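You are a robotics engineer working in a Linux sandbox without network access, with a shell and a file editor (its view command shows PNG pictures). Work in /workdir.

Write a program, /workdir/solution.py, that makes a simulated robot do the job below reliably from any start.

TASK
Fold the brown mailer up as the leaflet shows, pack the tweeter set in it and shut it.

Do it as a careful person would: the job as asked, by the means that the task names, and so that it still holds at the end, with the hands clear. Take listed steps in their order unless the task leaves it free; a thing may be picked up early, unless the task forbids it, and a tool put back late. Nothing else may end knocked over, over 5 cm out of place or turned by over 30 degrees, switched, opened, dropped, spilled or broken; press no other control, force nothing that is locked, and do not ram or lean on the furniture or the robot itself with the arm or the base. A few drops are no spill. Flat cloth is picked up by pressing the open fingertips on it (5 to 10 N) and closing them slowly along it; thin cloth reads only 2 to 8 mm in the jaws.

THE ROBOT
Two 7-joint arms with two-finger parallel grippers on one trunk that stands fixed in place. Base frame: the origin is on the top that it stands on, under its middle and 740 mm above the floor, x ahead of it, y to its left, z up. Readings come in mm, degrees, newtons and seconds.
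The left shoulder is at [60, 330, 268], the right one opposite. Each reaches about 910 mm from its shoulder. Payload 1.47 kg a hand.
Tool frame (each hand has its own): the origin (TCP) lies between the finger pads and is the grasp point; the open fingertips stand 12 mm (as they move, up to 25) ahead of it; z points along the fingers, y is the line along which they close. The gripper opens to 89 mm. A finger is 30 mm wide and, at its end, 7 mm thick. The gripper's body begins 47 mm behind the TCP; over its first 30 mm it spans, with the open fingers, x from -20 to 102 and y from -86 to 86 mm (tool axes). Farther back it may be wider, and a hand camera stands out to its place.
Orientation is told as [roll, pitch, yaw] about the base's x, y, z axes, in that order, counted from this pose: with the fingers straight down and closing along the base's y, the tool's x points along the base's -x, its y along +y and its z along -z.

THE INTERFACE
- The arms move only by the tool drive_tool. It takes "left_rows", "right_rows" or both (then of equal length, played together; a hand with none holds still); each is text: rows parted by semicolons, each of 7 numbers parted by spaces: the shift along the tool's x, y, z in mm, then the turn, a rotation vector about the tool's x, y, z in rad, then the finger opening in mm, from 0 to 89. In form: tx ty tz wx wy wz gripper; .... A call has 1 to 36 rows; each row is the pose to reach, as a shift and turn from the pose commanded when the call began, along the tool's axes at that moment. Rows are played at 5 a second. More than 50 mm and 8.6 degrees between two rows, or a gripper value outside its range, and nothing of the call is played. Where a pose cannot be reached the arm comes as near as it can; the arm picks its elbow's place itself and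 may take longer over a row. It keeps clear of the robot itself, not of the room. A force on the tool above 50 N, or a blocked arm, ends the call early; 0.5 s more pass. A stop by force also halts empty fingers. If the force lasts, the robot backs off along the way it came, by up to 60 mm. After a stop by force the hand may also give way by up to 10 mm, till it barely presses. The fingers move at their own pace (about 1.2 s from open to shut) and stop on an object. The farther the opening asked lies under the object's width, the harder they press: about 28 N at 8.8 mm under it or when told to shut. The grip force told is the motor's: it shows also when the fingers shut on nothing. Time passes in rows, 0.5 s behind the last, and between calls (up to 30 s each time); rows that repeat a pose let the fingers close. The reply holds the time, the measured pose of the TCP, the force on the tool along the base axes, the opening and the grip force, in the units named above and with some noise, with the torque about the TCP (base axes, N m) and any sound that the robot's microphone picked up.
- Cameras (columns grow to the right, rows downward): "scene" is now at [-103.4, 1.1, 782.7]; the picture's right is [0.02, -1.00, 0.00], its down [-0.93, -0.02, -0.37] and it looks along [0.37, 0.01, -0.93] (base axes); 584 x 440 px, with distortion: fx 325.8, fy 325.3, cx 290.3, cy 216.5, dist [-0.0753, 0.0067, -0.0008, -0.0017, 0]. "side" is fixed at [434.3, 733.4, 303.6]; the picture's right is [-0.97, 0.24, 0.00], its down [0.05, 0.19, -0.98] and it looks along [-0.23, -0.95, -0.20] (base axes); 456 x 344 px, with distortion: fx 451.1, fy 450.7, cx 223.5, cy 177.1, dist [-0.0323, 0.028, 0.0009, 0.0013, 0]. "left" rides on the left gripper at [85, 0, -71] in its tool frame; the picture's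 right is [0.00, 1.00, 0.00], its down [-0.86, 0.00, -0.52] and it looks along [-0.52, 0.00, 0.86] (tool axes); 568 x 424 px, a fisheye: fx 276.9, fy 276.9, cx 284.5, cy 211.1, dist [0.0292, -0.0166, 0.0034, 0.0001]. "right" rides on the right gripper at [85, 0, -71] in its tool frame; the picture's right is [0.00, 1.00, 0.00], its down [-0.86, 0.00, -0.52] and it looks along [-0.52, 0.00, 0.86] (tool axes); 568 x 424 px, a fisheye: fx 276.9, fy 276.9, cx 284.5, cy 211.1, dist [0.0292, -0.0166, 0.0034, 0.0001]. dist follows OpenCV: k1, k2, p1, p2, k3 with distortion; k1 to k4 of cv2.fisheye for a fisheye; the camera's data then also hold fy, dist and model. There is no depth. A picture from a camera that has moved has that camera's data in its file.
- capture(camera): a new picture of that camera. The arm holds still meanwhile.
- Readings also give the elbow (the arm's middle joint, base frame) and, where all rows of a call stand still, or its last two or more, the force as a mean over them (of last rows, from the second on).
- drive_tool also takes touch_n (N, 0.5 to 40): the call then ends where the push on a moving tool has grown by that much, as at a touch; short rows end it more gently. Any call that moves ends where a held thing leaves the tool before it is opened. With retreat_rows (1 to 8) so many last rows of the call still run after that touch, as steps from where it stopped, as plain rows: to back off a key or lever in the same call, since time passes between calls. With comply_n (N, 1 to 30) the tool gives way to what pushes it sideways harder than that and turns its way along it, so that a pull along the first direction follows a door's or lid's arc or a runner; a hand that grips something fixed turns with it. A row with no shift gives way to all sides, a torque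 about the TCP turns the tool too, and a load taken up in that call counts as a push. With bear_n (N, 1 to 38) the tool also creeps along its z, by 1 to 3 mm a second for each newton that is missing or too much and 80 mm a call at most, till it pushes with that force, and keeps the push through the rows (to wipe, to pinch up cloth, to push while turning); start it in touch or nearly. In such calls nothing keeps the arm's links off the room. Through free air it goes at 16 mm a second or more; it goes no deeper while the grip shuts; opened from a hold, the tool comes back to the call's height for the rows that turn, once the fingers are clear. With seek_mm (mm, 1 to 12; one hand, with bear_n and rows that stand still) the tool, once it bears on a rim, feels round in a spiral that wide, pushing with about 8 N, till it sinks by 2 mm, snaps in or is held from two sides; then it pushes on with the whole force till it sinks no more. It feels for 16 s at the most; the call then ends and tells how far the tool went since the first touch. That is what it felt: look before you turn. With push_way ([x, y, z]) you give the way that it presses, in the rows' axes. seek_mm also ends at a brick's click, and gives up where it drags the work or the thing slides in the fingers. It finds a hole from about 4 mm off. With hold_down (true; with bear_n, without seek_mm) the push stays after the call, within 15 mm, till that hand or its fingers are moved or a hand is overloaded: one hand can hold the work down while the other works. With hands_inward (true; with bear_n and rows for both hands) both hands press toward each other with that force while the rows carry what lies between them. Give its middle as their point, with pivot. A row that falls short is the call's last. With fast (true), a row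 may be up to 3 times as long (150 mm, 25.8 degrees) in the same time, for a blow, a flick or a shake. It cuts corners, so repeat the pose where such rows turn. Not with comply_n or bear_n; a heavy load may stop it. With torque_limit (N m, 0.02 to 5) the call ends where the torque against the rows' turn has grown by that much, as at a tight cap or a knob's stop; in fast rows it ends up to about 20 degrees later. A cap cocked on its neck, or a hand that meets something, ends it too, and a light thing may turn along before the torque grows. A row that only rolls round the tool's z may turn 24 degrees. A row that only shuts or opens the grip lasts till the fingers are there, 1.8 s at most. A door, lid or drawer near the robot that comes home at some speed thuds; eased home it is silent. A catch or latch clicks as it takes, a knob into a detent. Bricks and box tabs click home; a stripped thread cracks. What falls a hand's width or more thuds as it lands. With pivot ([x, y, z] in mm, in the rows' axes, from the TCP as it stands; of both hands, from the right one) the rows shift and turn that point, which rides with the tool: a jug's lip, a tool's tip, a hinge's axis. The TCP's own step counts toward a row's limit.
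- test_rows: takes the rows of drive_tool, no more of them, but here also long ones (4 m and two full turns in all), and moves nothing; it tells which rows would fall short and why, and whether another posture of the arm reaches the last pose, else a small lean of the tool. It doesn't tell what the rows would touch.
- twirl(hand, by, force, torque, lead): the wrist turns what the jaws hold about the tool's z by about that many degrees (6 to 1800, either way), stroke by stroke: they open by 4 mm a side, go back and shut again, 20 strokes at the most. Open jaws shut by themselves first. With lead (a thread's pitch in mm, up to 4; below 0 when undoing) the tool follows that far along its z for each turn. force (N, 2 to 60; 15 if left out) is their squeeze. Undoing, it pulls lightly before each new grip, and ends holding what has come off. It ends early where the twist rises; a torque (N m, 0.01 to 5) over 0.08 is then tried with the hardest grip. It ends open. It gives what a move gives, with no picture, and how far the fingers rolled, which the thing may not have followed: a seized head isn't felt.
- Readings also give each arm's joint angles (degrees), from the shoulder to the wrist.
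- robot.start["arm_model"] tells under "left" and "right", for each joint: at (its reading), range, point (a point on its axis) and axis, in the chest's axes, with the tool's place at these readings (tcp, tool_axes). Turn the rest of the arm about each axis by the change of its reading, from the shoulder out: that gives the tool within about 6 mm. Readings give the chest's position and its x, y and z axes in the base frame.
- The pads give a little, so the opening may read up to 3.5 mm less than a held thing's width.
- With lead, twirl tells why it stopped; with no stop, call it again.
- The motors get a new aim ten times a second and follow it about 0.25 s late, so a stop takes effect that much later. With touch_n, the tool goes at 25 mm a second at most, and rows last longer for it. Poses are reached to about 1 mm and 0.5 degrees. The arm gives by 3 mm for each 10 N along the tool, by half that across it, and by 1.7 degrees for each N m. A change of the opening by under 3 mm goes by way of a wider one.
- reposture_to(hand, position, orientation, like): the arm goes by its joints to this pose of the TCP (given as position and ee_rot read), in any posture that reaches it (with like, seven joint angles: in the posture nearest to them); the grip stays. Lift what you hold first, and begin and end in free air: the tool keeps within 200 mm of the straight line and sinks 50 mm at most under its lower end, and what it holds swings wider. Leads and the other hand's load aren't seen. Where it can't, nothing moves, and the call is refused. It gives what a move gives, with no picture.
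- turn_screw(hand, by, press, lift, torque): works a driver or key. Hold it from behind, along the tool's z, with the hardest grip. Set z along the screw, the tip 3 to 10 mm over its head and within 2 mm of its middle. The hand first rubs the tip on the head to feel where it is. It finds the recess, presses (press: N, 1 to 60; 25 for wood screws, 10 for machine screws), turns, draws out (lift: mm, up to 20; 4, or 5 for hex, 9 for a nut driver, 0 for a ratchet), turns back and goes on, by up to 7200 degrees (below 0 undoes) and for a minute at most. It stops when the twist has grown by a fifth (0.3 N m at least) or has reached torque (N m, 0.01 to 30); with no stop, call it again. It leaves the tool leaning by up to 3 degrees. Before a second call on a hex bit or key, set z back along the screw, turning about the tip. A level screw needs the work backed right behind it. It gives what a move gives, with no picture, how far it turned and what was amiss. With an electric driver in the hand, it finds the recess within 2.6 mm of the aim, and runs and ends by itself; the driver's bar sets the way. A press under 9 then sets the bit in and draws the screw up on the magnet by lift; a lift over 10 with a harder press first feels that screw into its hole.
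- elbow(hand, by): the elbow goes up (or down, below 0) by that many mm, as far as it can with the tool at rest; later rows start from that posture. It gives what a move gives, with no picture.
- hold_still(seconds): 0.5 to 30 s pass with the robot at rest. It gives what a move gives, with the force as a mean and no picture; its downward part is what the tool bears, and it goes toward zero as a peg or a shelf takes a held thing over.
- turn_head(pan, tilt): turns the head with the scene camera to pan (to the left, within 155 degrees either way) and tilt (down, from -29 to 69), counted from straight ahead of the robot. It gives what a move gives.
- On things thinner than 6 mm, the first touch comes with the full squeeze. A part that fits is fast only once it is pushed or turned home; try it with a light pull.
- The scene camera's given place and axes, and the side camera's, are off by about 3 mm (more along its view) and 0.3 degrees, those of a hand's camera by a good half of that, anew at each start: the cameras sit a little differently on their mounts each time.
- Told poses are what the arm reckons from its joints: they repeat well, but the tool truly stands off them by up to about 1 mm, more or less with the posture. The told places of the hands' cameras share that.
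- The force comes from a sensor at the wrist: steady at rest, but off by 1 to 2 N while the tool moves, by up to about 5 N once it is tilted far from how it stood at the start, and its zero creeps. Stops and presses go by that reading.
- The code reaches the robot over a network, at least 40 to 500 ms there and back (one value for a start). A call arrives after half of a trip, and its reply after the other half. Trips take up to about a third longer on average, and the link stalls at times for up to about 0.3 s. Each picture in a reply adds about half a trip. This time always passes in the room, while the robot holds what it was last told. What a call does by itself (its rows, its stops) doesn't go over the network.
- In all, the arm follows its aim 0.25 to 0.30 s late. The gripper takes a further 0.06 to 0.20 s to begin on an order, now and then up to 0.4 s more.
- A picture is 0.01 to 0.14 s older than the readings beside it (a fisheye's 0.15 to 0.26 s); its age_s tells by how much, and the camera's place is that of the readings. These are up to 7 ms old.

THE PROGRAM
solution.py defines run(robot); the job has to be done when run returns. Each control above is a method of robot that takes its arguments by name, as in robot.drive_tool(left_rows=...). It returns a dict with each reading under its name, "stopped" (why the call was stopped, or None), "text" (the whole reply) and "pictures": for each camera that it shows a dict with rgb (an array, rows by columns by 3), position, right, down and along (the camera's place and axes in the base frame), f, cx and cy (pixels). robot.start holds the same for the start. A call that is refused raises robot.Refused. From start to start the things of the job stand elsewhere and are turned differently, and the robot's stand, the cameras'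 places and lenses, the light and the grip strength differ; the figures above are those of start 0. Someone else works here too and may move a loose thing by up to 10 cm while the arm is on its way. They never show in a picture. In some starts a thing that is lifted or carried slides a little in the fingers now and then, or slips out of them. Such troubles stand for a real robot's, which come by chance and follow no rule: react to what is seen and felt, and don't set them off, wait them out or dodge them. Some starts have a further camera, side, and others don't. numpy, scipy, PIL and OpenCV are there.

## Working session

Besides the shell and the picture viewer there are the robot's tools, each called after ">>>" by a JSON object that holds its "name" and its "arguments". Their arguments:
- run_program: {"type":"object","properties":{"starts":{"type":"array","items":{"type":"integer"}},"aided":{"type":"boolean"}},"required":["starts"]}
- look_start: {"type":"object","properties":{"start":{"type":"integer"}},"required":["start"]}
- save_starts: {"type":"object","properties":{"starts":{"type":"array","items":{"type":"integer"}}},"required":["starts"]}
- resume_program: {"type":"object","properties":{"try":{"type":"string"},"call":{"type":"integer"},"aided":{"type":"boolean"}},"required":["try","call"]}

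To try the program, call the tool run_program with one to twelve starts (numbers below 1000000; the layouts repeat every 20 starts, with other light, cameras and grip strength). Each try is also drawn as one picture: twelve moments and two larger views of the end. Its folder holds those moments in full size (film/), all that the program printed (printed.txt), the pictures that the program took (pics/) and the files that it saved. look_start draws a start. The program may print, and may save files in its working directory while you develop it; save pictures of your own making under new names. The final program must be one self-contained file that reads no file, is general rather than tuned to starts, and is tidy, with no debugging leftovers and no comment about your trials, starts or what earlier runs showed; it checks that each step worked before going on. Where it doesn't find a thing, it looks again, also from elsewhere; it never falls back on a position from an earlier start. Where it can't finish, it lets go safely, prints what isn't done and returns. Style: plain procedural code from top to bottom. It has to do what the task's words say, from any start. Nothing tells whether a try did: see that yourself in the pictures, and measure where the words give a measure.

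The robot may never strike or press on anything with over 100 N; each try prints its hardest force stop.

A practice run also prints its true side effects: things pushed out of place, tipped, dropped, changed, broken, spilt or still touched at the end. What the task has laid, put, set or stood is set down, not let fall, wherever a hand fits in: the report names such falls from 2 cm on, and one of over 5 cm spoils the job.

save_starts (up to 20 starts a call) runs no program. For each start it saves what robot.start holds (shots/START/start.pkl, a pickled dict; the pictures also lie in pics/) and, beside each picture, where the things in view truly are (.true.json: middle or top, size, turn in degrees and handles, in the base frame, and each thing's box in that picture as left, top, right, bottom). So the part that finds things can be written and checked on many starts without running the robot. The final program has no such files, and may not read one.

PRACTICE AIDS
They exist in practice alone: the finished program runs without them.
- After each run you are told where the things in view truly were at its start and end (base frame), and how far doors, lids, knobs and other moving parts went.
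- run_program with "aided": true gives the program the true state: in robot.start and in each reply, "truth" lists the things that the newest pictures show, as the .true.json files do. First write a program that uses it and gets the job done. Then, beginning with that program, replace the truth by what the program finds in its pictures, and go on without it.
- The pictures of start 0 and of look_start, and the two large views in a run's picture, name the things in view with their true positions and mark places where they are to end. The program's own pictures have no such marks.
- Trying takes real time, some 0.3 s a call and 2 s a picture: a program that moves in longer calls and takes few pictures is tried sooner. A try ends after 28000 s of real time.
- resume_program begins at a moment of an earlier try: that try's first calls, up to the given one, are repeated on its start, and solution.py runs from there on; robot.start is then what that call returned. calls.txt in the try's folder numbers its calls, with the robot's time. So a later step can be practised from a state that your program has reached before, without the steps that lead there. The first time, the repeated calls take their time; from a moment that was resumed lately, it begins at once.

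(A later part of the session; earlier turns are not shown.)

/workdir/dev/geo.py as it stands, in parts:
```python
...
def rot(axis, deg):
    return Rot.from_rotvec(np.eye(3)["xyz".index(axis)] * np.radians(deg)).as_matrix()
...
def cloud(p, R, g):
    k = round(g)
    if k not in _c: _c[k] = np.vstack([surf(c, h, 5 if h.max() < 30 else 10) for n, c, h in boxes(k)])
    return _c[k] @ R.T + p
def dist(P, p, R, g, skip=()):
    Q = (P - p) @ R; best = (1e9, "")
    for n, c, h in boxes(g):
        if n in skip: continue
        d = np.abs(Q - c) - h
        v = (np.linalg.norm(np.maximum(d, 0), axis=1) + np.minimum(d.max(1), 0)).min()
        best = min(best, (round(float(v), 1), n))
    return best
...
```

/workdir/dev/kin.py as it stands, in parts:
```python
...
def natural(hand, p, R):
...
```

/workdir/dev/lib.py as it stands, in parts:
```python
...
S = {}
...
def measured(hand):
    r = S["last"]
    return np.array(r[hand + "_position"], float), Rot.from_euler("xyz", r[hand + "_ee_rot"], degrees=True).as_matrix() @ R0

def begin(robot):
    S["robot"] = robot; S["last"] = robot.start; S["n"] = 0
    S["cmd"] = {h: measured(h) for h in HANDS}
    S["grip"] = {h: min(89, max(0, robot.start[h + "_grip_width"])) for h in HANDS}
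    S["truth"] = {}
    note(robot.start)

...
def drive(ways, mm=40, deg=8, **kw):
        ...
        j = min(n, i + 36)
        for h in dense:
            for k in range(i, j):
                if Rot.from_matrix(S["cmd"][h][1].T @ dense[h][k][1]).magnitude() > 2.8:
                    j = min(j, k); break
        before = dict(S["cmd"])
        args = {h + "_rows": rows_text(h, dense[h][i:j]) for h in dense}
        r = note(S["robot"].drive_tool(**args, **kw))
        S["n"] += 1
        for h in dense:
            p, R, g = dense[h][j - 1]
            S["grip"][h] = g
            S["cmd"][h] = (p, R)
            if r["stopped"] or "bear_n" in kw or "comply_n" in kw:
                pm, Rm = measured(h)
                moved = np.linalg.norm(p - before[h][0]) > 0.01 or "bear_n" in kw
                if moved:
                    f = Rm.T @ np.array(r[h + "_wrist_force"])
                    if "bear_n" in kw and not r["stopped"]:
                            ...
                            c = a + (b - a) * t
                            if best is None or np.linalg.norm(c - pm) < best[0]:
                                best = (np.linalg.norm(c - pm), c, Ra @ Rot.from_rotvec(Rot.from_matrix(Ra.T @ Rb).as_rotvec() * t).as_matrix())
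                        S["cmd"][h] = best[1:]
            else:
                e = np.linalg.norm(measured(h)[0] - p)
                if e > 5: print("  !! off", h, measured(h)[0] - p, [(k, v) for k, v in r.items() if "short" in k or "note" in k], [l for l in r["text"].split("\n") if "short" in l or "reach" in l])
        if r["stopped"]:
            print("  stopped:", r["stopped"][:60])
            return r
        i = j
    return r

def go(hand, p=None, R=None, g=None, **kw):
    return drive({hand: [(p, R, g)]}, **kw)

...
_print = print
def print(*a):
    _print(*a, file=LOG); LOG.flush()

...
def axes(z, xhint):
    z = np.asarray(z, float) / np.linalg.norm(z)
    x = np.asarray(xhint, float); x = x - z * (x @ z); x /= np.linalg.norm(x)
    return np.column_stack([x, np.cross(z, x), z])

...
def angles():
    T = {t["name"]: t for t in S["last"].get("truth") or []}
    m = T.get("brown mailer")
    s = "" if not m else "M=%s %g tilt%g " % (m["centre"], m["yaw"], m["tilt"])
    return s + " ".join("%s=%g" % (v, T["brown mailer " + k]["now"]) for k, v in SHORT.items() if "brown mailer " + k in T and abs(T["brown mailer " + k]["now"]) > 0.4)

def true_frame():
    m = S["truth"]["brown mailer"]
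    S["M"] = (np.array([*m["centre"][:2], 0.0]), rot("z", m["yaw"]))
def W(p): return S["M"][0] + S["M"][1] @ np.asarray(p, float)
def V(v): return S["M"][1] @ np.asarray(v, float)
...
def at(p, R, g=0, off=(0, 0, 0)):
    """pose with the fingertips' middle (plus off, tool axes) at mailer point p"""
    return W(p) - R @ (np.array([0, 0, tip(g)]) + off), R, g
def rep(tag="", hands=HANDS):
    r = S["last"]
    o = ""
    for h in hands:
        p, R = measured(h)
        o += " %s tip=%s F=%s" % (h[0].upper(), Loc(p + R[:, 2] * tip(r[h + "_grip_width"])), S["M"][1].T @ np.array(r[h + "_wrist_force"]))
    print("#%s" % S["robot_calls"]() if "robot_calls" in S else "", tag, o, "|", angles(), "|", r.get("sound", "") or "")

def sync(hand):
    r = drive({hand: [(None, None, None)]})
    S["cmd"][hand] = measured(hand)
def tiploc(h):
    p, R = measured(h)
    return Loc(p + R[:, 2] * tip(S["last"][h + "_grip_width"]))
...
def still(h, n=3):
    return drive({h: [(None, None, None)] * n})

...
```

```bash
cd /workdir; cat >> dev/lib.py <<'E'

def ltool(cam, lean=(0, 0)):
    """tool in the mailer frame: camera toward cam (x,y); wrist leans by (deg toward +x, deg toward +y)"""
    return S["M"][1] @ axes([-np.tan(np.radians(lean[0])), -np.tan(np.radians(lean[1])), -1], [*cam, 0])
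def face(p, R, n, g=0):
    """pose with the bottom edge of the finger face that looks along n (mailer frame) at p"""
    return at(p, R, g, np.array([0, (7 + g / 2) * np.sign(R[:, 1] @ V([*n, 0])), 0]))
def lift_off(h, dz=100):
    go(h, measured(h)[0] + [0, 0, 0], None) if False else None
    go(h, S["cmd"][h][0] + [0, 0, dz]); sync(h)
def force(h): return S["M"][1].T @ np.array(S["last"][h + "_wrist_force"])
E
cat > dev/ops.py <<'E'
from lib import *
from lib import print
import geo
def gap(): return geo.dist(geo.cloud(*measured('left'),S['grip']['left']),*measured('right'),S['grip']['right'])
def hold(h,p,R,n):
    drive({h:[at([*p,110],R),at([*p,18],R)]}); sync(h)
    go(h,*at([*p,-3],R),touch_n=3,mm=2)
    p0=S['cmd'][h]
    drive({h:[(None,None,None)]*8},bear_n=n,hold_down=True,push_way=[float(v) for v in R.T@[0,0,-1]])
    S['cmd'][h]=(np.r_[p0[0][:2],measured(h)[0][2]-0.3*n],p0[1])
def grip_edge(h,p,n,R,P):
    """fingertip beside the edge at p (n: inward), down to the table, pushed in till P"""
    p=np.array([*p,0.]); n3=np.array([*n,0.])
    drive({h:[face(p-7*n3+[0,0,100],R,n),face(p-7*n3+[0,0,10],R,n)]}); sync(h)
    r=go(h,*face(p-7*n3+[0,0,-3],R,n),touch_n=2,mm=1)
    f0=None
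    q=S['cmd'][h][0]+[0,0,0.3]
    r=drive({h:[(q,None,None)]*2}); f0=force(h)
    r=go(h,q+V(n3)*14,touch_n=min(P,4),mm=1); still(h,2)
    for i in range(5):
        f=-(force(h)-f0)@n3
        rep('  push %.1f'%f,[h])
        if f>P-0.8: break
        drive({h:[(S['cmd'][h][0]+V(n3)*min(5,(P-f)/1.8),None,None)]*3})
    return f
def fold_front(P=15,top=153):
    true_frame()
    hold('left',[42,40],ltool([1,0],(0,28)),30); rep('hold'); true_frame()
    R=ltool([1,0],(5,0)); n=(0,1)
    grip_edge('right',[42,-109.7],n,R,P)
    p0=S['cmd']['right'][0]; L=53.2
    def early(a):
        t=np.radians(a); slack=np.interp(a,[22,50],[0,(P-5)/1.8])
        return p0+V([0,L*(1-np.cos(t))-slack,L*np.sin(t)-np.interp(a,[25,50],[0,6])]),R,0
    def late(a,r=43):
        t=np.radians(a); RR=ltool([1,0],(5,-np.interp(a,[50,100],[0,12])))
        if a<90: return face([42,-56.5-L*np.cos(t)+1,1.5+L*np.sin(t)-9],RR,n)
        return face([42,-56.5-r*np.cos(t)-1.5*np.sin(t)+2.5*np.sin(t),1.5+r*np.sin(t)-1.5*np.cos(t)],RR,n)
    drive({'right':[early(a) for a in (6,12,18,24,32,40,50)]}); rep('early')
    drive({'right':[late(a) for a in (60,70,80,90)]}); rep('90')
    drive({'right':[late(a) for a in np.linspace(100,top,7)]}); rep('top'); print(gap())
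    drive({'right':[late(a) for a in np.linspace(top,70,9)]+[at([42,-100,120],R)]}); sync('right'); rep('off')
    lift_off('left',130)
def raise_back(P=5,short=3):
    true_frame()
    go('left',*at([30,272,130],ltool([1,0],(5,0))))
    hold('right',[40,12],ltool([1,0],(10,-18)),25); rep('hold'); true_frame()
    R=ltool([1,0],(5,0)); n=(0,-1)
    grip_edge('left',[30,265],n,R,P)
    p0=S['cmd']['left'][0]; L=208.5
    def arc(a):
        t=np.radians(a); r=L-np.interp(a,[5,25,60],[0,short,short+3])
        RR=ltool([1,0],(np.interp(a,[5,25],[5,12]),np.interp(a,[5,25],[0,20])))
        e=W([30,265,0])-face([30,265,0],R,n)[0]
        base=face([30,56.5+r*np.cos(t),r*np.sin(t)],RR,n)[0]
        return base+(p0-face([30,265,0],R,n)[0]),RR,0
    for A in ([2,4,6,8],[10,12,14,17],[20,23,26,30],[35,40,45],[50,55,60],[70,80,90],[100,110]):
        drive({'left':[arc(a) for a in A]}); rep('arc %g'%A[-1],['left'])
    print(gap())
    drive({'left':[(arc(a)[0]+[0,0,0],None,None) for a in (100,90,80,70,60,50)]+[(arc(50)[0]+V([0,40,60]),None,None)]}); sync('left'); rep('off')
E
cat > solution.py <<'E'
import sys; sys.path.insert(0,'/workdir/dev')
from ops import *
from lib import print
def run(robot):
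    begin(robot); true_frame()
    fold_front()
    raise_back()
E
tail -3 runs/014_start7/calls.txt | cut -c1-200
```

```text
34 73.3 s drive_tool
35 74.1 s drive_tool
36 74.9 s drive_tool
```

>>> {"name": "resume_program", "arguments": {"try": "014_start7", "call": 36, "aided": true}}

```text
start 7: the program ran to its end; ended at 143 s after 43 calls; force stops 0; side effects: pk mailer is still touched; picture: runs/015_start7/film.png
truly, at the start (base frame, mm): brown mailer middle [246.0, -151.0, 2.0], turned 79.0 degrees; tweeter set middle [205.0, 242.0, 19.0], turned 65.0 degrees; brown mailer inside top [242.0, -150.0, 3.0], turned 79.0 degrees; brown mailer right inner wall middle [280.0, 30.0, 2.0], turned to 0.0 degrees (shut 90.0, open 0.0); brown mailer left front ear middle [305.0, -283.0, 2.0], turned to -0.0 degrees (shut 90.0, open 0.0); brown mailer right wall top middle [275.0, 1.0, 2.0], turned to 0.0 degrees (shut 90.0, open 0.0); brown mailer right front ear middle [349.0, -48.0, 2.0], turned to -0.0 degrees (shut 90.0, open 0.0); brown mailer right outer wall middle [269.0, -28.0, 2.0], turned to -0.0 degrees (shut 90.0, open 0.0); brown mailer front wall middle [328.0, -166.0, 2.0], turned to 0.0 degrees (shut 90.0, open 0.0); brown mailer left wall top middle [218.0, -303.0, 2.0], turned to 0.0 degrees (shut 90.0, open 0.0); brown mailer left outer wall middle [224.0, -274.0, 2.0], turned to -0.0 degrees (shut 90.0, open 0.0); brown mailer left inner wall middle [213.0, -332.0, 2.0], turned to 0.0 degrees (shut 90.0, open 0.0); brown mailer right back ear middle [188.0, -18.0, 2.0], turned to 0.0 degrees (shut 90.0, open 0.0); brown mailer left back ear middle [144.0, -254.0, 2.0], turned to 0.0 degrees (shut 90.0, open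 0.0); brown mailer right lid wing middle [103.0, -16.0, 2.0], turned to 0.0 degrees (shut 90.0, open 0.0); brown mailer back wall middle [165.0, -136.0, 2.0], turned to -0.0 degrees (shut 90.0, open 0.0)
truly, at the end (base frame, mm): brown mailer middle [219.0, -143.0, 2.0], turned 2.0 degrees; tweeter set middle [205.0, 242.0, 19.0], turned 65.0 degrees; brown mailer inside top [219.0, -139.0, 3.0], turned 2.0 degrees; brown mailer right outer wall middle [344.0, -138.0, 2.0], turned to 0.1 degrees (shut 90.0, open 0.0); brown mailer back wall middle [216.0, -59.0, 2.0], turned to 0.0 degrees (shut 90.0, open 0.0); brown mailer front wall middle [222.0, -225.0, 2.0], turned to 0.0 degrees (shut 90.0, open 0.0); brown mailer right back ear middle [336.0, -57.0, 2.0], turned to 0.0 degrees (shut 90.0, open 0.0); brown mailer right wall top middle [374.0, -137.0, 2.0], turned to -0.0 degrees (shut 90.0, open 0.0); brown mailer right front ear middle [341.0, -220.0, 2.0], turned to 0.0 degrees (shut 90.0, open 0.0); brown mailer right inner wall middle [403.0, -136.0, 2.0], turned to -0.0 degrees (shut 90.0, open 0.0); brown mailer lid middle [214.0, 22.0, 7.0], turned to 5.5 degrees (shut 90.0, open 0.0); brown mailer left outer wall middle [94.0, -147.0, 2.0], turned to 0.0 degrees (shut 90.0, open 0.0); brown mailer right lid wing middle [320.0, 26.0, 7.0], turned to 0.0 degrees (shut 90.0, open 0.0); brown mailer left back ear middle [97.0, -65.0, 2.0], turned to 0.1 degrees (shut 90.0, open 0.0); brown mailer left front ear middle [102.0, -228.0, 2.0], turned to 0.3 degrees (shut 90.0, open 0.0); brown mailer left wall top middle [64.0, -148.0, 2.0], turned to 1.1 degrees (shut 90.0, open 0.0)
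truly, parts that move: brown mailer right inner wall turns from 90 (shut) to 0 (open) degrees: 0 at the start, 0 to 0 on the way, -0 at the end; brown mailer left front ear turns from 90 (shut) to 0 (open) degrees: -0 at the start, -0 to 0.3 on the way, 0.3 at the end; brown mailer right wall top turns from 90 (shut) to 0 (open) degrees: 0 at the start, 0 to 0 on the way, -0 at the end; brown mailer right front ear turns from 90 (shut) to 0 (open) degrees: -0 at the start, -3.4 to -0 on the way, 0 at the end; brown mailer right outer wall turns from 90 (shut) to 0 (open) degrees: -0 at the start, -0 to 0.1 on the way, 0.1 at the end; brown mailer front wall turns from 90 (shut) to 0 (open) degrees: 0 at the start, -1 to 0 on the way, 0 at the end; brown mailer left wall top turns from 90 (shut) to 0 (open) degrees: 0 at the start, 0 to 1.3 on the way, 1.1 at the end; brown mailer left outer wall turns from 90 (shut) to 0 (open) degrees: -0 at the start, -1 to 0.1 on the way, 0 at the end
```

```bash
cd /workdir; grep -v 'stopped in row' $(dev/last)/log.txt | cut -c1-200
```

```text
 hold  L tip=[42.5 39.8  2.5] F=[-3.7  9.5 30.4] R tip=[  22.9 -122.6  104.1] F=[ 0.2 -0.2 -0.2] | M=[218.0, -143.0, 2.0] 2 tilt0  | 
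   push -0.7  R tip=[  42.8 -113.9    3.9] F=[-1.8  0.5  5.2] | M=[218.0, -143.0, 2.0] 2 tilt0  | 
   push 2.9  R tip=[  43.6 -110.3    4.1] F=[-0.1 -3.1  5.5] | M=[218.0, -143.0, 2.0] 2 tilt0  | 
   push 3.8  R tip=[  43.6 -104.6    4.1] F=[ 0.1 -4.   6.7] | M=[218.0, -144.0, 2.0] 2 tilt0  | 
   push 4.5  R tip=[  43.1 -100.5    4.2] F=[-1.3 -4.8  8.4] | M=[218.0, -144.0, 2.0] 2 tilt0  | 
   push 3.2  R tip=[ 43.4 -94.6   4.2] F=[ 0.8 -3.4  6.9] | M=[218.0, -144.0, 2.0] 2 tilt0  | 
 early  L tip=[42.9 39.6  2.7] F=[-3.   7.8 28.6] R tip=[ 42.4 -76.1  36.2] F=[ 0.1 -0.4 -0.4] | M=[218.0, -144.0, 2.0] 2 tilt0  | 
 90  L tip=[42.9 39.5  2.7] F=[-2.6  6.9 27.8] R tip=[ 42.  -63.9  43.4] F=[-0.1  0.  -0.2] | M=[218.0, -144.0, 2.0] 2 tilt0  | 
 top  L tip=[42.9 39.4  2.7] F=[-2.8  7.5 28.3] R tip=[ 42.1 -26.   20.6] F=[ 0.1 -0.2  0.1] | M=[218.0, -144.0, 2.0] 2 tilt0  | 
(22.0, 'body')
 off  L tip=[43.2 39.4  2.4] F=[-3.6  8.  30.8] R tip=[  41.8 -100.9  119.1] F=[-0.  -0.3 -0.1] | M=[218.0, -144.0, 2.0] 2 tilt0  | 
 hold  L tip=[ 30.  272.2 131.1] F=[-0.2  0.4  0. ] R tip=[41.2 11.9  5.1] F=[-6.  -5.2 24.6] | M=[218.0, -143.0, 2.0] 2 tilt0  | 
   push 1.5  L tip=[ 30.4 273.3   1.6] F=[-0.3  1.8  0.3] | M=[218.0, -143.0, 2.0] 2 tilt0  | 
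   push 4.8  L tip=[ 30.4 272.8   1.6] F=[0.4 5.1 1.2] | M=[218.0, -143.0, 2.0] 2 tilt0  | 
 arc 8  L tip=[ 29.6 270.4  29.3] F=[-0.9  4.3  0. ] | M=[218.0, -143.0, 2.0] 2 tilt0 BW=4.2 LID=4.3 TF=0.9 | 
 arc 17  L tip=[ 29.8 262.   60.2] F=[-1.1  5.   0.7] | M=[219.0, -143.0, 2.0] 2 tilt0 BW=8.2 LID=9.9 TF=3.6 | 
 arc 30  L tip=[ 30.2 241.6 101.9] F=[-1.1  5.4  1.5] | M=[219.0, -143.0, 2.0] 2 tilt0 BW=11.9 LID=21.3 TF=5.5 | 
 arc 45  L tip=[ 30.5 206.6 143.5] F=[-0.2  0.1  0. ] | M=[219.0, -143.0, 2.0] 2 tilt0 LID=5.5 TF=0.5 | 
 arc 60  L tip=[ 30.3 163.6 174.5] F=[-0.3  0.2 -0.1] | M=[219.0, -143.0, 2.0] 2 tilt0 LID=5.5 TF=0.5 | 
 arc 90  L tip=[ 30.4  61.8 202.3] F=[-0.3  0.9  0. ] | M=[219.0, -143.0, 2.0] 2 tilt0 lt=1.1 LID=5.5 | 
  !! off left [-1.  28.4  8. ] [] ['left hand out of reach, approached as far as the arm can: row 2 (row 2: the arm would meet the other arm; short by 29.0 mm and 0.0 degrees)']
 arc 110  L tip=[ 30.   21.5 197.6] F=[-0.3  0.5  0. ] | M=[219.0, -143.0, 2.0] 2 tilt0 lt=1.1 LID=5.5 | 
(16.3, 'body2')
  !! off left [ 0.2 28.4  7.4] [] []
  !! off left [ 0.2 28.5  7.4] [] []
 off  L tip=[ 31.1 261.5 222.5] F=[-0.4  0.3 -0.1] R tip=[42.2 12.7  5.2] F=[-5.9 -4.3 26.6] | M=[219.0, -143.0, 2.0] 2 tilt0 lt=1.1 LID=5.5 | 
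```

```bash
cd /workdir; python - <<'E'
import re
s=open('dev/lib.py').read()
s=s.replace('''        S["n"] += 1
''','''        S["n"] += 1
        trace(r, list(dense), kw)
''')
s=s.replace('''            print("  stopped:", r["stopped"][:60])
''','''            if "touch_n" not in kw: print("  stopped:", r["stopped"][:90])
''')
s+='''
TRACE = open("trace.txt", "w")
def trace(r, hands, kw):
    if "M" not in S: return
    o = "t=%.1f %s" % (r["t"], ",".join("%s=%s" % kv for kv in kw.items() if kv[0] != "push_way"))
    for h in hands:
        o += " %s %s F%s g%.0f" % (h[0].upper(), tiploc(h), force(h), r[h + "_grip_width"])
    _print(o, "STOP" if r["stopped"] else "", angles(), r.get("sound", "") or "", file=TRACE); TRACE.flush()
'''
open('dev/lib.py','w').write(s)
E
head -12 runs/015_start7/log.txt | cut -c1-150; sed -n 36,46p runs/015_start7/calls.txt; python - <<'E'
import sys; sys.path.insert(0,'dev')
from kin import *
from scipy.spatial.transform import Rotation as Rot
R=Rot.from_euler('y',5,degrees=True).as_matrix()@np.diag([1,-1,-1.])
print(natural('right',np.array([263,-265,25.]),R))
E
```

```text
  stopped: stopped in row 10 (left hand): the force on the tool changed
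 hold  L tip=[42.5 39.8  2.5] F=[-3.7  9.5 30.4] R tip=[  22.9 -122.6  104.1] F=[ 0.2 -0.2 -0.2] | M=[218.0, -143.0, 2.0] 2 tilt0  | 
  stopped: stopped in row 10 (right hand): the force on the tool change
  stopped: stopped in row 12 (right hand): the force on the tool change
   push -0.7  R tip=[  42.8 -113.9    3.9] F=[-1.8  0.5  5.2] | M=[218.0, -143.0, 2.0] 2 tilt0  | 
   push 2.9  R tip=[  43.6 -110.3    4.1] F=[-0.1 -3.1  5.5] | M=[218.0, -143.0, 2.0] 2 tilt0  | 
   push 3.8  R tip=[  43.6 -104.6    4.1] F=[ 0.1 -4.   6.7] | M=[218.0, -144.0, 2.0] 2 tilt0  | 
   push 4.5  R tip=[  43.1 -100.5    4.2] F=[-1.3 -4.8  8.4] | M=[218.0, -144.0, 2.0] 2 tilt0  | 
   push 3.2  R tip=[ 43.4 -94.6   4.2] F=[ 0.8 -3.4  6.9] | M=[218.0, -144.0, 2.0] 2 tilt0  | 
 early  L tip=[42.9 39.6  2.7] F=[-3.   7.8 28.6] R tip=[ 42.4 -76.1  36.2] F=[ 0.1 -0.4 -0.4] | M=[218.0, -144.0, 2.0] 2 tilt0  | 
 90  L tip=[42.9 39.5  2.7] F=[-2.6  6.9 27.8] R tip=[ 42.  -63.9  43.4] F=[-0.1  0.  -0.2] | M=[218.0, -144.0, 2.0] 2 tilt0  | 
 top  L tip=[42.9 39.4  2.7] F=[-2.8  7.5 28.3] R tip=[ 42.1 -26.   20.6] F=[ 0.1 -0.2  0.1] | M=[218.0, -144.0, 2.0] 2 tilt0  | 
36 74.9 s drive_tool
37 77.3 s drive_tool
38 78.1 s drive_tool
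39 80.6 s drive_tool
40 82.8 s drive_tool
41 84.2 s drive_tool
42 85.0 s drive_tool
43 87.6 s drive_tool
44 88.6 s drive_tool
45 91.5 s drive_tool
46 92.5 s drive_tool
(array([ 1.70117207e+01, -1.93813549e+01,  4.36238203e-02,  1.76253388e+02,
        3.15705894e+00,  2.79479801e+01,  1.42009652e+01]), 7.431442648724096e-05)
```

```bash
cd /workdir; cat > solution.py <<'E'
import sys; sys.path.insert(0,'/workdir/dev')
from ops import *
from lib import print
def run(robot):
    begin(robot); true_frame()
    hold('left',[55,30],ltool([1,0],(0,20)),30); rep('hold'); true_frame()
    h='right'; n=(0,1); n3=np.array([0,1,0.])
    for lean,dz in [((0,0),0),((0,0),-0.7),((0,0),0.7),((5,0),0),((5,0),-0.7),((10,0),0),((5,3),0),((0,4),0),((0,-3),0)]:
        true_frame(); R=ltool([1,0],lean); p=np.array([65,-109.7,0])
        drive({h:[face(p-7*n3+[0,0,20],R,n),face(p-7*n3+[0,0,8],R,n)]}); sync(h); f0=force(h)
        r=go(h,*face(p-7*n3+[0,0,-3],R,n),touch_n=2,mm=1)
        print('==',lean,dz,'touch',tiploc(h),force(h)-f0)
        q=S['cmd'][h][0]+[0,0,dz]; still(h); o='   %s %.1f |'%(tiploc(h)[2].round(1),(force(h)-f0)[2])
        for d in (3,7,9,11,14,17):
            drive({h:[(q+V(n3)*d,None,None)]},mm=1); o+=' %s%s'%(tiploc(h)[1:],(force(h)-f0)[1:])
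        print(o,angles())
        go(h,q,mm=3)
E
```

```text
(no output)
```

>>> {"name": "resume_program", "arguments": {"try": "014_start7", "call": 36, "aided": true}}

```text
start 7: the program ran to its end; ended at 212 s after 103 calls; force stops 0; side effects: pk mailer is still touched; picture: runs/016_start7/film.png
truly, at the start (base frame, mm): brown mailer middle [246.0, -151.0, 2.0], turned 79.0 degrees; tweeter set middle [205.0, 242.0, 19.0], turned 65.0 degrees; brown mailer inside top [242.0, -150.0, 3.0], turned 79.0 degrees; brown mailer right inner wall middle [280.0, 30.0, 2.0], turned to 0.0 degrees (shut 90.0, open 0.0); brown mailer left front ear middle [305.0, -283.0, 2.0], turned to -0.0 degrees (shut 90.0, open 0.0); brown mailer right wall top middle [275.0, 1.0, 2.0], turned to 0.0 degrees (shut 90.0, open 0.0); brown mailer right front ear middle [349.0, -48.0, 2.0], turned to -0.0 degrees (shut 90.0, open 0.0); brown mailer right outer wall middle [269.0, -28.0, 2.0], turned to -0.0 degrees (shut 90.0, open 0.0); brown mailer front wall middle [328.0, -166.0, 2.0], turned to 0.0 degrees (shut 90.0, open 0.0); brown mailer left wall top middle [218.0, -303.0, 2.0], turned to 0.0 degrees (shut 90.0, open 0.0); brown mailer left outer wall middle [224.0, -274.0, 2.0], turned to -0.0 degrees (shut 90.0, open 0.0); brown mailer left inner wall middle [213.0, -332.0, 2.0], turned to 0.0 degrees (shut 90.0, open 0.0); brown mailer right back ear middle [188.0, -18.0, 2.0], turned to 0.0 degrees (shut 90.0, open 0.0); brown mailer left back ear middle [144.0, -254.0, 2.0], turned to 0.0 degrees (shut 90.0, open 0.0); brown mailer right lid wing middle [103.0, -16.0, 2.0], turned to 0.0 degrees (shut 90.0, open 0.0); brown mailer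 back wall middle [165.0, -136.0, 2.0], turned to -0.0 degrees (shut 90.0, open 0.0)
truly, at the end (base frame, mm): brown mailer middle [220.0, -144.0, 2.0], turned 1.0 degrees; tweeter set middle [205.0, 242.0, 19.0], turned 65.0 degrees; brown mailer inside top [220.0, -140.0, 3.0], turned 1.0 degrees; brown mailer right front ear middle [341.0, -223.0, 2.0], turned to 0.0 degrees (shut 90.0, open 0.0); brown mailer back wall middle [218.0, -61.0, 2.0], turned to 0.0 degrees (shut 90.0, open 0.0); brown mailer front wall middle [222.0, -227.0, 2.0], turned to -0.0 degrees (shut 90.0, open 0.0); brown mailer right outer wall middle [345.0, -141.0, 2.0], turned to 0.1 degrees (shut 90.0, open 0.0); brown mailer right back ear middle [337.0, -60.0, 2.0], turned to 0.1 degrees (shut 90.0, open 0.0); brown mailer right wall top middle [374.0, -140.0, 2.0], turned to -0.0 degrees (shut 90.0, open 0.0); brown mailer right inner wall middle [404.0, -140.0, 2.0], turned to -0.0 degrees (shut 90.0, open 0.0); brown mailer lid middle [216.0, 20.0, 2.0], turned to -0.0 degrees (shut 90.0, open 0.0); brown mailer right lid wing middle [322.0, 24.0, 2.0], turned to 0.0 degrees (shut 90.0, open 0.0); brown mailer left back ear middle [98.0, -65.0, 2.0], turned to 0.2 degrees (shut 90.0, open 0.0); brown mailer left outer wall middle [95.0, -147.0, 2.0], turned to 0.2 degrees (shut 90.0, open 0.0); brown mailer left front ear middle [102.0, -229.0, 2.0], turned to 0.3 degrees (shut 90.0, open 0.0); brown mailer left lid wing middle [109.0, 19.0, 2.0], turned to 0.1 degrees (shut 90.0, open 0.0)
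truly, parts that move: brown mailer right inner wall turns from 90 (shut) to 0 (open) degrees: 0 at the start, 0 to 0 on the way, -0 at the end; brown mailer left front ear turns from 90 (shut) to 0 (open) degrees: -0 at the start, -0 to 0.3 on the way, 0.3 at the end; brown mailer right wall top turns from 90 (shut) to 0 (open) degrees: 0 at the start, 0 to 0 on the way, -0 at the end; brown mailer right front ear turns from 90 (shut) to 0 (open) degrees: -0 at the start, -0.1 to -0 on the way, 0 at the end; brown mailer right outer wall turns from 90 (shut) to 0 (open) degrees: -0 at the start, -0 to 0.1 on the way, 0.1 at the end; brown mailer front wall turns from 90 (shut) to 0 (open) degrees: 0 at the start, -0.4 to 0.1 on the way, -0 at the end; brown mailer left wall top turns from 90 (shut) to 0 (open) degrees: 0 at the start, 0 to 0 on the way, 0 at the end; brown mailer left outer wall turns from 90 (shut) to 0 (open) degrees: -0 at the start, -0 to 0.2 on the way, 0.2 at the end
```

```bash
cd /workdir; grep -v '!! off' $(dev/last)/log.txt | sed 's/  */ /g' | cut -c1-250
```

```text
 hold L tip=[56.8 27.8 2.6] F=[-4.6 9.7 29.5] R tip=[ 22.9 -122.6 104.1] F=[ 0.3 -0.2 -0.2] | M=[218.0, -144.0, 2.0] 2 tilt0 | 
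== (0, 0) 0 touch [ 65. -123.9 0.4] [-0. -0.1 -0.1]
 0.4 0.0 | [-121.2 0.3][-0.4 -0.2] [-117.6 0.8][-0.1 0. ] [-116.3 0.6][-5.5 -0.4] [-115.7 0.3][-9.9 0.5] [-114.9 0.4][-18.7 0.4] [-113.1 0.4][-24.1 2.6] M=[219.0, -144.0, 2.0] 1 tilt0 
== (0, 0) -0.7 touch [ 65. -123.7 0.5] [-0.2 -0.2 0. ]
 0.5 0.1 | [-121.3 0.2][-2. 3.2] [-116.9 0.2][-1. 3.6] [-115.8 0.4][-2.6 3.8] [-114.5 0.4][-10.1 4.5] [-113.6 0.4][-16.7 4.9] [-112.8 0.4][-24.2 6.7] M=[219.0, -144.0, 2.0] 1 tilt0 
== (0, 0) 0.7 touch [ 65.1 -123.6 0.6] [-0.1 -0.1 0.1]
 0.6 -0.1 | [-120.5 0.4][ 0.1 -0.1] [-116.5 0.8][-0.3 -0.1] [-114.5 2.1][-2.4 4.2] [-113.4 2.8][-2.9 4.6] [-109.8 3.1][-2.7 4.9] [-106.5 3.2][-2.5 4.5] M=[219.0, -145.0, 2.0] 1 tilt0 
== (5, 0) 0 touch [ 65.5 -124.1 1.7] [ 0.1 -0.1 0.2]
 1.8 0.1 | [-121.2 2.1][-0.2 0. ] [-116.7 1.9][-0.3 -0.1] [-115. 2.][-0.2 0.1] [-114.5 2.1][-5. 0.3] [-113.5 1.9][-14. 1.3] [-112.3 2.1][-20.9 6. ] M=[219.0, -145.0, 2.0] 1 tilt0 
== (5, 0) -0.7 touch [ 65.1 -123.7 1.6] [-0.2 -0.4 -0.1]
 1.7 -0.1 | [-121.2 1.6][-2.3 2.9] [-117.2 1.6][-1.9 3.1] [-115.2 1.6][-2.3 3.1] [-113.1 1.8][-1.9 2.5] [-110.6 3.5][-5. 8.6] [-107.8 4.1][-5.9 9.2] M=[219.0, -145.0, 2.0] 1 tilt0 
== (10, 0) 0 touch [ 65.1 -123.5 3. ] [0.3 0.2 0.3]
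 3.0 0.0 | [-121.1 3.2][ 0.1 -0.1] [-116.8 3.3][0.1 0. ] [-115.1 3.3][-0.6 -0.2] [-114.5 3.3][-5.8 1.1] [-113.4 3.2][-14.1 0.9] [-111.9 3.3][-19. 1.6] M=[220.0, -145.0, 2.0] 2 tilt0 
== (5, 3) 0 touch [ 65.6 -123.2 1.9] [-0. -0.1 0.1]
 1.9 0.0 | [-120.5 1.8][-0.2 -0.2] [-116.2 2.2][-0.2 0.1] [-114.5 2.2][-0.5 0.8] [-112.6 3.7][-3.2 4.9] [-109.7 4.3][-3.2 6.2] [-106.4 4.5][-4. 8.] M=[220.0, -145.0, 2.0] 2 tilt0 
== (0, 4) 0 touch [ 65.9 -123.8 0.5] [-0.2 0. 0.4]
 0.5 0.5 | [-120.9 0.8][-0.2 -0.1] [-116.5 0.5][-0.2 0.5] [-115.8 0.7][-4.9 0.3] [-115.1 0.8][-10.2 0.6] [-114.5 0.6][-17.4 1.8] [-112.9 0.6][-21.1 2.6] M=[220.0, -144.0, 2.0] 1 tilt0 
== (0, -3) 0 touch [ 65.6 -124.2 0.6] [ 0.1 -0.4 -0.1]
 0.7 -0.3 | [-120.6 0.8][-0.1 0. ] [-117.1 0.6][-0. -0.2] [-115.2 0.9][-0. -0.1] [-113.4 2.1][-3.5 6. ] [-110.9 2.9][-3.5 6.5] [-107.5 3. ][-4.3 8.3] M=[220.0, -144.0, 2.0] 1 tilt0 
```

```bash
cd /workdir; cat > solution.py <<'E'
import sys; sys.path.insert(0,'/workdir/dev')
from ops import *
from lib import print
def run(robot):
    begin(robot); true_frame()
    hold('left',[55,30],ltool([1,0],(0,20)),30); rep('hold'); true_frame()
    h='right'; n3=np.array([0,1,0.])
    for cam,half,g in [((1,0),7,0),((0,-1),15,0),((0,-1),15,30)]:
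        R=ltool(cam,(0,0)); p=np.array([65,-109.7-half,0])
        drive({h:[at(p-7*n3+[0,0,20],R,g)]+[at(p-7*n3+[0,0,8],R,g)]*5}); sync(h); f0=force(h)
        r=go(h,*at(p-7*n3+[0,0,-3],R,g),touch_n=2,mm=1); q0=S['cmd'][h][0]
        print('==',cam,g,'touch',tiploc(h),force(h)-f0)
        for dz in (-0.4,0,0.5,1.0,1.5,2.0):
            q=q0+[0,0,dz]; go(h,q+V(n3)*4); o='  dz=%.1f'%dz; k=0
            for d in np.arange(6,12.1,1):
                drive({h:[(q+V(n3)*d,None,None)]}); f=force(h)-f0
                if np.linalg.norm(f)>0.8 or k==0: o+=' %s%s'%(tiploc(h)[1:]+[half,0],f[1:]); k+=1
                if k>3: break
            print(o)
            go(h,q,mm=3)
E
```

```text
(no output)
```

>>> {"name": "resume_program", "arguments": {"try": "014_start7", "call": 36, "aided": true}}

```text
start 7: the program ran to its end; ended at 197 s after 123 calls; force stops 0; side effects: pk mailer is still touched; picture: runs/017_start7/film.png
truly, at the start (base frame, mm): brown mailer middle [246.0, -151.0, 2.0], turned 79.0 degrees; tweeter set middle [205.0, 242.0, 19.0], turned 65.0 degrees; brown mailer inside top [242.0, -150.0, 3.0], turned 79.0 degrees; brown mailer right inner wall middle [280.0, 30.0, 2.0], turned to 0.0 degrees (shut 90.0, open 0.0); brown mailer left front ear middle [305.0, -283.0, 2.0], turned to -0.0 degrees (shut 90.0, open 0.0); brown mailer right wall top middle [275.0, 1.0, 2.0], turned to 0.0 degrees (shut 90.0, open 0.0); brown mailer right front ear middle [349.0, -48.0, 2.0], turned to -0.0 degrees (shut 90.0, open 0.0); brown mailer right outer wall middle [269.0, -28.0, 2.0], turned to -0.0 degrees (shut 90.0, open 0.0); brown mailer front wall middle [328.0, -166.0, 2.0], turned to 0.0 degrees (shut 90.0, open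 0.0); brown mailer left wall top middle [218.0, -303.0, 2.0], turned to 0.0 degrees (shut 90.0, open 0.0); brown mailer left outer wall middle [224.0, -274.0, 2.0], turned to -0.0 degrees (shut 90.0, open 0.0); brown mailer left inner wall middle [213.0, -332.0, 2.0], turned to 0.0 degrees (shut 90.0, open 0.0); brown mailer right back ear middle [188.0, -18.0, 2.0], turned to 0.0 degrees (shut 90.0, open 0.0); brown mailer left back ear middle [144.0, -254.0, 2.0], turned to 0.0 degrees (shut 90.0, open 0.0); brown mailer right lid wing middle [103.0, -16.0, 2.0], turned to 0.0 degrees (shut 90.0, open 0.0); brown mailer back wall middle [165.0, -136.0, 2.0], turned to -0.0 degrees (shut 90.0, open 0.0)
truly, at the end (base frame, mm): brown mailer middle [219.0, -146.0, 2.0], turned 1.0 degrees; tweeter set middle [205.0, 242.0, 19.0], turned 65.0 degrees; brown mailer inside top [219.0, -142.0, 3.0], turned 1.0 degrees; brown mailer back wall middle [217.0, -62.0, 2.0], turned to 0.0 degrees (shut 90.0, open 0.0); brown mailer right front ear middle [341.0, -224.0, 2.0], turned to 0.0 degrees (shut 90.0, open 0.0); brown mailer right back ear middle [337.0, -61.0, 2.0], turned to 0.1 degrees (shut 90.0, open 0.0); brown mailer right outer wall middle [344.0, -143.0, 2.0], turned to 0.1 degrees (shut 90.0, open 0.0); brown mailer front wall middle [222.0, -228.0, 2.0], turned to 0.0 degrees (shut 90.0, open 0.0); brown mailer right wall top middle [374.0, -142.0, 2.0], turned to -0.0 degrees (shut 90.0, open 0.0); brown mailer right inner wall middle [404.0, -141.0, 2.0], turned to -0.0 degrees (shut 90.0, open 0.0); brown mailer lid middle [215.0, 19.0, 2.0], turned to -0.0 degrees (shut 90.0, open 0.0); brown mailer right lid wing middle [322.0, 23.0, 2.0], turned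 to 0.0 degrees (shut 90.0, open 0.0); brown mailer left back ear middle [98.0, -67.0, 2.0], turned to 0.1 degrees (shut 90.0, open 0.0); brown mailer left outer wall middle [94.0, -149.0, 2.0], turned to 0.0 degrees (shut 90.0, open 0.0); brown mailer left front ear middle [102.0, -230.0, 2.0], turned to 0.3 degrees (shut 90.0, open 0.0); brown mailer left lid wing middle [109.0, 17.0, 2.0], turned to 0.1 degrees (shut 90.0, open 0.0)
truly, parts that move: brown mailer right inner wall turns from 90 (shut) to 0 (open) degrees: 0 at the start, 0 to 0 on the way, -0 at the end; brown mailer left front ear turns from 90 (shut) to 0 (open) degrees: -0 at the start, -0 to 0.3 on the way, 0.3 at the end; brown mailer right wall top turns from 90 (shut) to 0 (open) degrees: 0 at the start, 0 to 0 on the way, -0 at the end; brown mailer right front ear turns from 90 (shut) to 0 (open) degrees: -0 at the start, -0.1 to -0 on the way, 0 at the end; brown mailer right outer wall turns from 90 (shut) to 0 (open) degrees: -0 at the start, -0 to 0.1 on the way, 0.1 at the end; brown mailer front wall turns from 90 (shut) to 0 (open) degrees: 0 at the start, -0.4 to 0.5 on the way, 0 at the end; brown mailer left wall top turns from 90 (shut) to 0 (open) degrees: 0 at the start, 0 to 0 on the way, 0 at the end; brown mailer left outer wall turns from 90 (shut) to 0 (open) degrees: -0 at the start, -0 to 0.1 on the way, 0 at the end
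```

```bash
cd /workdir; grep -v '!! off' $(dev/last)/log.txt | sed 's/  */ /g' | cut -c1-250
```

```text
 hold L tip=[56.9 27.8 2.6] F=[-4.8 9.4 29.3] R tip=[ 22.9 -122.6 104.1] F=[ 0.2 -0.2 -0.1] | M=[218.0, -144.0, 2.0] 2 tilt0 | 
== (1, 0) 0 touch [ 64.8 -123.6 0.4] [ 0. 0.1 -0.2]
 dz=-0.4 [-110.9 0.1][-2.5 3.8] [-109.9 0.4][-2.5 3.6] [-109.5 0.4][-5.5 4.1] [-109.5 0.4][-6.6 4.2]
 dz=0.0 [-110.9 0.4][-0.1 0. ] [-109.9 0.6][-2. 0.2] [-109.5 0.6][-5.1 0.2] [-109.3 0.6][-6.2 0.2]
 dz=0.5 [-110.7 0.7][ 0. -0.1] [-109.4 1.6][-0.8 2.3] [-108.1 2.6][-2.6 4.9] [-107.3 2.5][-3. 5.7]
 dz=1.0 [-110.6 0.6][ 0. -0.1] [-109.2 1.5][-0.7 2. ] [-109. 2.5][-2. 3.6] [-108. 2.9][-2. 3.6]
 dz=1.5 [-110.3 2.1][0.1 0. ] [-109.1 2.6][-1.7 3.1] [-107.6 2.9][-1.7 3.1] [-106.9 3. ][-1.4 2.3]
 dz=2.0 [-110.5 1.9][0.1 0. ] [-109.3 2.5][-1.2 2. ] [-109.3 2.5][-1. 2.2] [-107.9 3.1][-0.9 1.5]
== (0, -1) 0 touch [ 65.2 -131.7 0.4] [-0.1 -0.2 0.2]
 dz=-0.4 [-111.7 0.4][-3.2 3.1] [-111.7 0.4][-6.2 0.3] [-111.7 0.4][-11.3 0.5] [-111.7 0.4][-14.3 4.8]
 dz=0.0 [-111.7 0.4][-3. 0.2] [-111.7 0.4][-7.9 1.3] [-111.6 0.4][-11.1 0.5] [-111.6 0.5][-13.5 1.4]
 dz=0.5 [-111.9 0.6][-4.9 0.2] [-111.9 0.7][-8. 1.2] [-111.8 0.7][-11.2 0.5] [-111.8 0.7][-13.4 1.4]
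 dz=1.0 [-111.7 1. ][-4.4 0.9] [-111.7 1. ][-7.7 1.1] [-111.6 1.1][-11.2 0.4] [-111.5 1.1][-13.5 1.4]
 dz=1.5 [-111.6 1.5][-2.8 0.1] [-111.5 1.5][-5.6 0.1] [-111.5 1.6][-11.2 0.3] [-111.5 1.6][-13.8 1.3]
 dz=2.0 [-111.6 2.2][-1.7 0. ] [-111.6 2.1][-8.2 0.5] [-111.5 2.1][-11.4 0.2] [-111.5 1.9][-13.9 0.5]
== (0, -1) 30 touch [ 65.2 -131.8 0.4] [0. 0.2 0. ]
 dz=-0.4 [-111.8 0.6][-3.6 2.5] [-111.8 0.6][-9.3 2.9] [-111.8 0.7][-11.6 3.6] [-111.8 0.7][-17.3 4.2]
 dz=0.0 [-111.8 0.7][-5.6 0.2] [-111.7 0.8][-8.2 1.1] [-111.6 0.8][-14.1 1.6] [-111.6 0.8][-13.9 1.2]
 dz=0.5 [-111.9 0.8][-3.5 0. ] [-111.8 0.9][-7.7 0.9] [-111.7 0.9][-11.6 0.1] [-111.7 0.9][-14. 1.]
 dz=1.0 [-111.8 1.3][-5.3 0.3] [-111.8 1.4][-8.4 1.2] [-111.7 1.4][-11.7 0.5] [-111.5 1.5][-16.2 0.6]
 dz=1.5 [-111.5 1.6][-4. 0.9] [-111.5 1.6][-8.2 1.6] [-111.4 1.6][-11.4 0.3] [-111.3 1.6][-14.1 1.4]
 dz=2.0 [-111.7 2.2][-3.1 -0.8] [-111.5 2. ][-8.1 0.7] [-111.5 2. ][-8. 0.5] [-111.4 2.1][-13.9 1.8]
```

```bash
cd /workdir; cat > dev/ops.py <<'E'
from lib import *
from lib import print
import geo
def gap(): return geo.dist(geo.cloud(*measured('left'),S['grip']['left']),*measured('right'),S['grip']['right'])
def side(p,R,n,g=0):
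    """pose with the bottom edge of the fingers' side that looks along n (mailer frame) at p"""
    return at(p,R,g,np.array([15*np.sign(R[:,0]@V([*n[:2],0])),0,0]))
def hold(h,p,R,n):
    drive({h:[at([*p,110],R),at([*p,18],R)]}); sync(h)
    go(h,*at([*p,-3],R),touch_n=3,mm=2)
    p0=S['cmd'][h]
    drive({h:[(None,None,None)]*8},bear_n=n,hold_down=True,push_way=[float(v) for v in R.T@[0,0,-1]])
    S['cmd'][h]=(np.r_[p0[0][:2],measured(h)[0][2]-0.3*n],p0[1])
def unhold(h,up=110,aside=(0,0)):
    p,R=measured(h)
    go(h,S['cmd'][h][0]+[0,0,25],mm=10); sync(h)
    go(h,S['cmd'][h][0]+V([*aside,up-25]))
def grip_edge(h,p,n,R,P):
    """fingertip beside the edge at p (n: inward), down to the table, pushed in till P"""
    p=np.array([*p,0.]); n3=np.array([*n,0.])
    drive({h:[side(p-7*n3+[0,0,100],R,n),side(p-7*n3+[0,0,8],R,n)]}); sync(h)
    r=go(h,*side(p-7*n3+[0,0,-3],R,n),touch_n=2,mm=1)
    f0=force(h)
    r=go(h,S['cmd'][h][0]+V(n3)*14,touch_n=2,mm=1)
    edge=tiploc(h)+15*n3
    for i in range(4):
        f=-(force(h)-f0)@n3
        if f>P-1: break
        drive({h:[(S['cmd'][h][0]+V(n3)*min(5,(P-f)/2.5),None,None)]*2})
    rep('  push %.1f %s'%(f,edge),[h])
    return edge
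def edge_fold(h,p,n,L,P,top,R,Rlate,r=43):
    """lift the flap whose free edge is at p (n: toward the crease, L away) and fold it to top degrees"""
    e=grip_edge(h,p,n,R,P); n3=np.array([*n,0.]); up=np.array([0,0,1.])
    p0=S['cmd'][h][0]; crease=np.array([*p,1.5])+n3*L
    def early(a):
        t=np.radians(a); slack=np.interp(a,[22,50],[0,P*0.3])
        return p0+V(n3*(L*(1-np.cos(t))-slack)+up*(L*np.sin(t)-np.interp(a,[20,50],[0,10]))),R,0
    def late(a):
        t=np.radians(a); u=np.interp(a,[50,100],[0,1]); RR=R@Rot.from_rotvec(u*Rot.from_matrix(R.T@Rlate).as_rotvec()).as_matrix()
        if a<90: return side(crease-n3*(L*np.cos(t)-0.5)+up*(L*np.sin(t)-(L-r)),RR,n)
        return side(crease-n3*(r*np.cos(t)-0.5*np.sin(t))+up*(r*np.sin(t)-1.5*np.cos(t)),RR,n)
    drive({h:[early(a) for a in (6,12,18,24,32,40,50)]}); rep('early',[h])
    drive({h:[late(a) for a in np.arange(60,top,10)]+[late(top)]*2}); rep('top',[h]); print(gap())
    back=top*0.5-10
    drive({h:[late(a) for a in np.arange(top,back,-12)]+[(late(back)[0]+V(-n3*10+up*10),None,None),(late(back)[0]+V(-n3*10+up*90),None,None)]}); sync(h); rep('off',[h])
def fold_front():
    true_frame()
    hold('left',[42,40],ltool([1,0],(0,25)),30); rep('hold'); true_frame()
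    edge_fold('right',[42,-109.7],(0,1),53.2,15,148,ltool([0,-1],(10,0)),ltool([0,-1],(15,-10)))
    unhold('left')
def raise_back():
    true_frame()
    go('left',*at([0,285,130],ltool([0,1],(12,0))))
    hold('right',[10,150],ltool([1,0],(0,-22)),30); rep('hold'); true_frame()
    edge_fold('left',[10,265],(0,-1),45.8,14,115,ltool([0,1],(12,0)),ltool([0,1],(15,5)),36)
    unhold('right')
    true_frame()
    hold('right',[70,-20],ltool([0,-1],(28,0)),25); rep('hold'); true_frame()
    def pose(a,el,g,r=162.7,d=20):
        t=np.radians(a); R=S['M'][1]@rot('x',el-90)@axes([-np.tan(np.radians(15)),0,-1],[1,0,0])
        c=np.array([-20,56.5+r*np.cos(t),1.5+r*np.sin(t)]); u=np.array([0,np.cos(np.radians(el)),np.sin(np.radians(el))])
        return at(c+u*d,R,0)[:2]+(g,)
    drive({'left':[pose(0,60,36,d=90),pose(0,60,36,d=55)]}); sync('left')
    drive({'left':[pose(0,60,36)]},mm=10); drive({'left':[pose(0,60,0)]}); rep('pinched',['left']); print(S['last']['left_grip_width'])
    el=lambda a: np.interp(a,[0,110,148],[60,95,108])
    for A in (np.arange(5,31,5),np.arange(36,61,6),np.arange(66,91,6),np.arange(96,115,6)):
        drive({'left':[pose(a,el(a),0,r=np.interp(a,[90,114],[162.7,161])) for a in A]}); rep('arc %g'%A[-1],['left'])
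    print(gap())
    unhold('right',120,(90,-60)); rep('holder off',['left'])
    for A in (np.arange(118,131,4),np.arange(134,149,3.5)):
        drive({'left':[pose(a,el(a),0,r=161) for a in A]}); rep('arc %g'%A[-1],['left'])
    drive({'left':[pose(a,np.interp(a,[82,148],[82,108]),0,r=162) for a in np.arange(142,81,-6)]}); rep('back',['left'])
    drive({'left':[pose(82,82,40)]}); drive({'left':[pose(82,82,40,d=90)]}); sync('left'); rep('off')
E
cat > solution.py <<'E'
import sys; sys.path.insert(0,'/workdir/dev')
from ops import *
from lib import print
def run(robot):
    begin(robot); true_frame()
    fold_front()
    raise_back()
E
```

```text
(no output)
```

>>> {"name": "resume_program", "arguments": {"try": "014_start7", "call": 36, "aided": true}}

```text
start 7: the program ran to its end; ended at 170 s after 55 calls; force stops 0; side effects: none; picture: runs/018_start7/film.png
truly, at the start (base frame, mm): brown mailer middle [246.0, -151.0, 2.0], turned 79.0 degrees; tweeter set middle [205.0, 242.0, 19.0], turned 65.0 degrees; brown mailer inside top [242.0, -150.0, 3.0], turned 79.0 degrees; brown mailer right inner wall middle [280.0, 30.0, 2.0], turned to 0.0 degrees (shut 90.0, open 0.0); brown mailer left front ear middle [305.0, -283.0, 2.0], turned to -0.0 degrees (shut 90.0, open 0.0); brown mailer right wall top middle [275.0, 1.0, 2.0], turned to 0.0 degrees (shut 90.0, open 0.0); brown mailer right front ear middle [349.0, -48.0, 2.0], turned to -0.0 degrees (shut 90.0, open 0.0); brown mailer right outer wall middle [269.0, -28.0, 2.0], turned to -0.0 degrees (shut 90.0, open 0.0); brown mailer front wall middle [328.0, -166.0, 2.0], turned to 0.0 degrees (shut 90.0, open 0.0); brown mailer left wall top middle [218.0, -303.0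, 2.0], turned to 0.0 degrees (shut 90.0, open 0.0); brown mailer left outer wall middle [224.0, -274.0, 2.0], turned to -0.0 degrees (shut 90.0, open 0.0); brown mailer left inner wall middle [213.0, -332.0, 2.0], turned to 0.0 degrees (shut 90.0, open 0.0); brown mailer right back ear middle [188.0, -18.0, 2.0], turned to 0.0 degrees (shut 90.0, open 0.0); brown mailer left back ear middle [144.0, -254.0, 2.0], turned to 0.0 degrees (shut 90.0, open 0.0); brown mailer right lid wing middle [103.0, -16.0, 2.0], turned to 0.0 degrees (shut 90.0, open 0.0); brown mailer back wall middle [165.0, -136.0, 2.0], turned to -0.0 degrees (shut 90.0, open 0.0)
truly, at the end (base frame, mm): brown mailer middle [219.0, -142.0, 2.0], turned 2.0 degrees; tweeter set middle [205.0, 242.0, 19.0], turned 65.0 degrees; brown mailer inside top [219.0, -138.0, 3.0], turned 2.0 degrees; brown mailer right front ear middle [340.0, -205.0, 25.0], turned to -5.7 degrees (shut 90.0, open 0.0); brown mailer right inner wall middle [403.0, -137.0, 2.0], turned to -0.0 degrees (shut 90.0, open 0.0); brown mailer right wall top middle [373.0, -138.0, 2.0], turned to -0.0 degrees (shut 90.0, open 0.0); brown mailer right outer wall middle [344.0, -139.0, 2.0], turned to 0.1 degrees (shut 90.0, open 0.0); brown mailer front wall middle [220.0, -206.0, 27.0], turned to 73.6 degrees (shut 90.0, open 0.0); brown mailer right back ear middle [336.0, -57.0, 2.0], turned to 0.1 degrees (shut 90.0, open 0.0); brown mailer back wall middle [216.0, -59.0, 2.0], turned to -0.0 degrees (shut 90.0, open 0.0); brown mailer lid middle [214.0, 22.0, 2.0], turned to 0.0 degrees (shut 90.0, open 0.0); brown mailer right lid wing middle [320.0, 26.0, 2.0], turned to 0.3 degrees (shut 90.0, open 0.0); brown mailer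 left lid wing middle [108.0, 20.0, 2.0], turned to 0.3 degrees (shut 90.0, open 0.0); brown mailer tuck flap middle [212.0, 100.0, 2.0], turned to 0.1 degrees (shut 90.0, open 0.0); brown mailer left back ear middle [97.0, -64.0, 2.0], turned to 0.1 degrees (shut 90.0, open 0.0); brown mailer left front ear middle [101.0, -212.0, 25.0], turned to -5.7 degrees (shut 90.0, open 0.0)
truly, parts that move: brown mailer right inner wall turns from 90 (shut) to 0 (open) degrees: 0 at the start, 0 to 0 on the way, -0 at the end; brown mailer left front ear turns from 90 (shut) to 0 (open) degrees: -0 at the start, -17.9 to 0.3 on the way, -5.7 at the end; brown mailer right wall top turns from 90 (shut) to 0 (open) degrees: 0 at the start, 0 to 0 on the way, -0 at the end; brown mailer right front ear turns from 90 (shut) to 0 (open) degrees: -0 at the start, -17.9 to -0 on the way, -5.7 at the end; brown mailer right outer wall turns from 90 (shut) to 0 (open) degrees: -0 at the start, -0 to 0.1 on the way, 0.1 at the end; brown mailer front wall turns from 90 (shut) to 0 (open) degrees: 0 at the start, -0.4 to 143.5 on the way, 73.6 at the end; brown mailer left wall top turns from 90 (shut) to 0 (open) degrees: 0 at the start, 0 to 1.1 on the way, 1.1 at the end; brown mailer left outer wall turns from 90 (shut) to 0 (open) degrees: -0 at the start, -0 to 0.1 on the way, 0 at the end
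```

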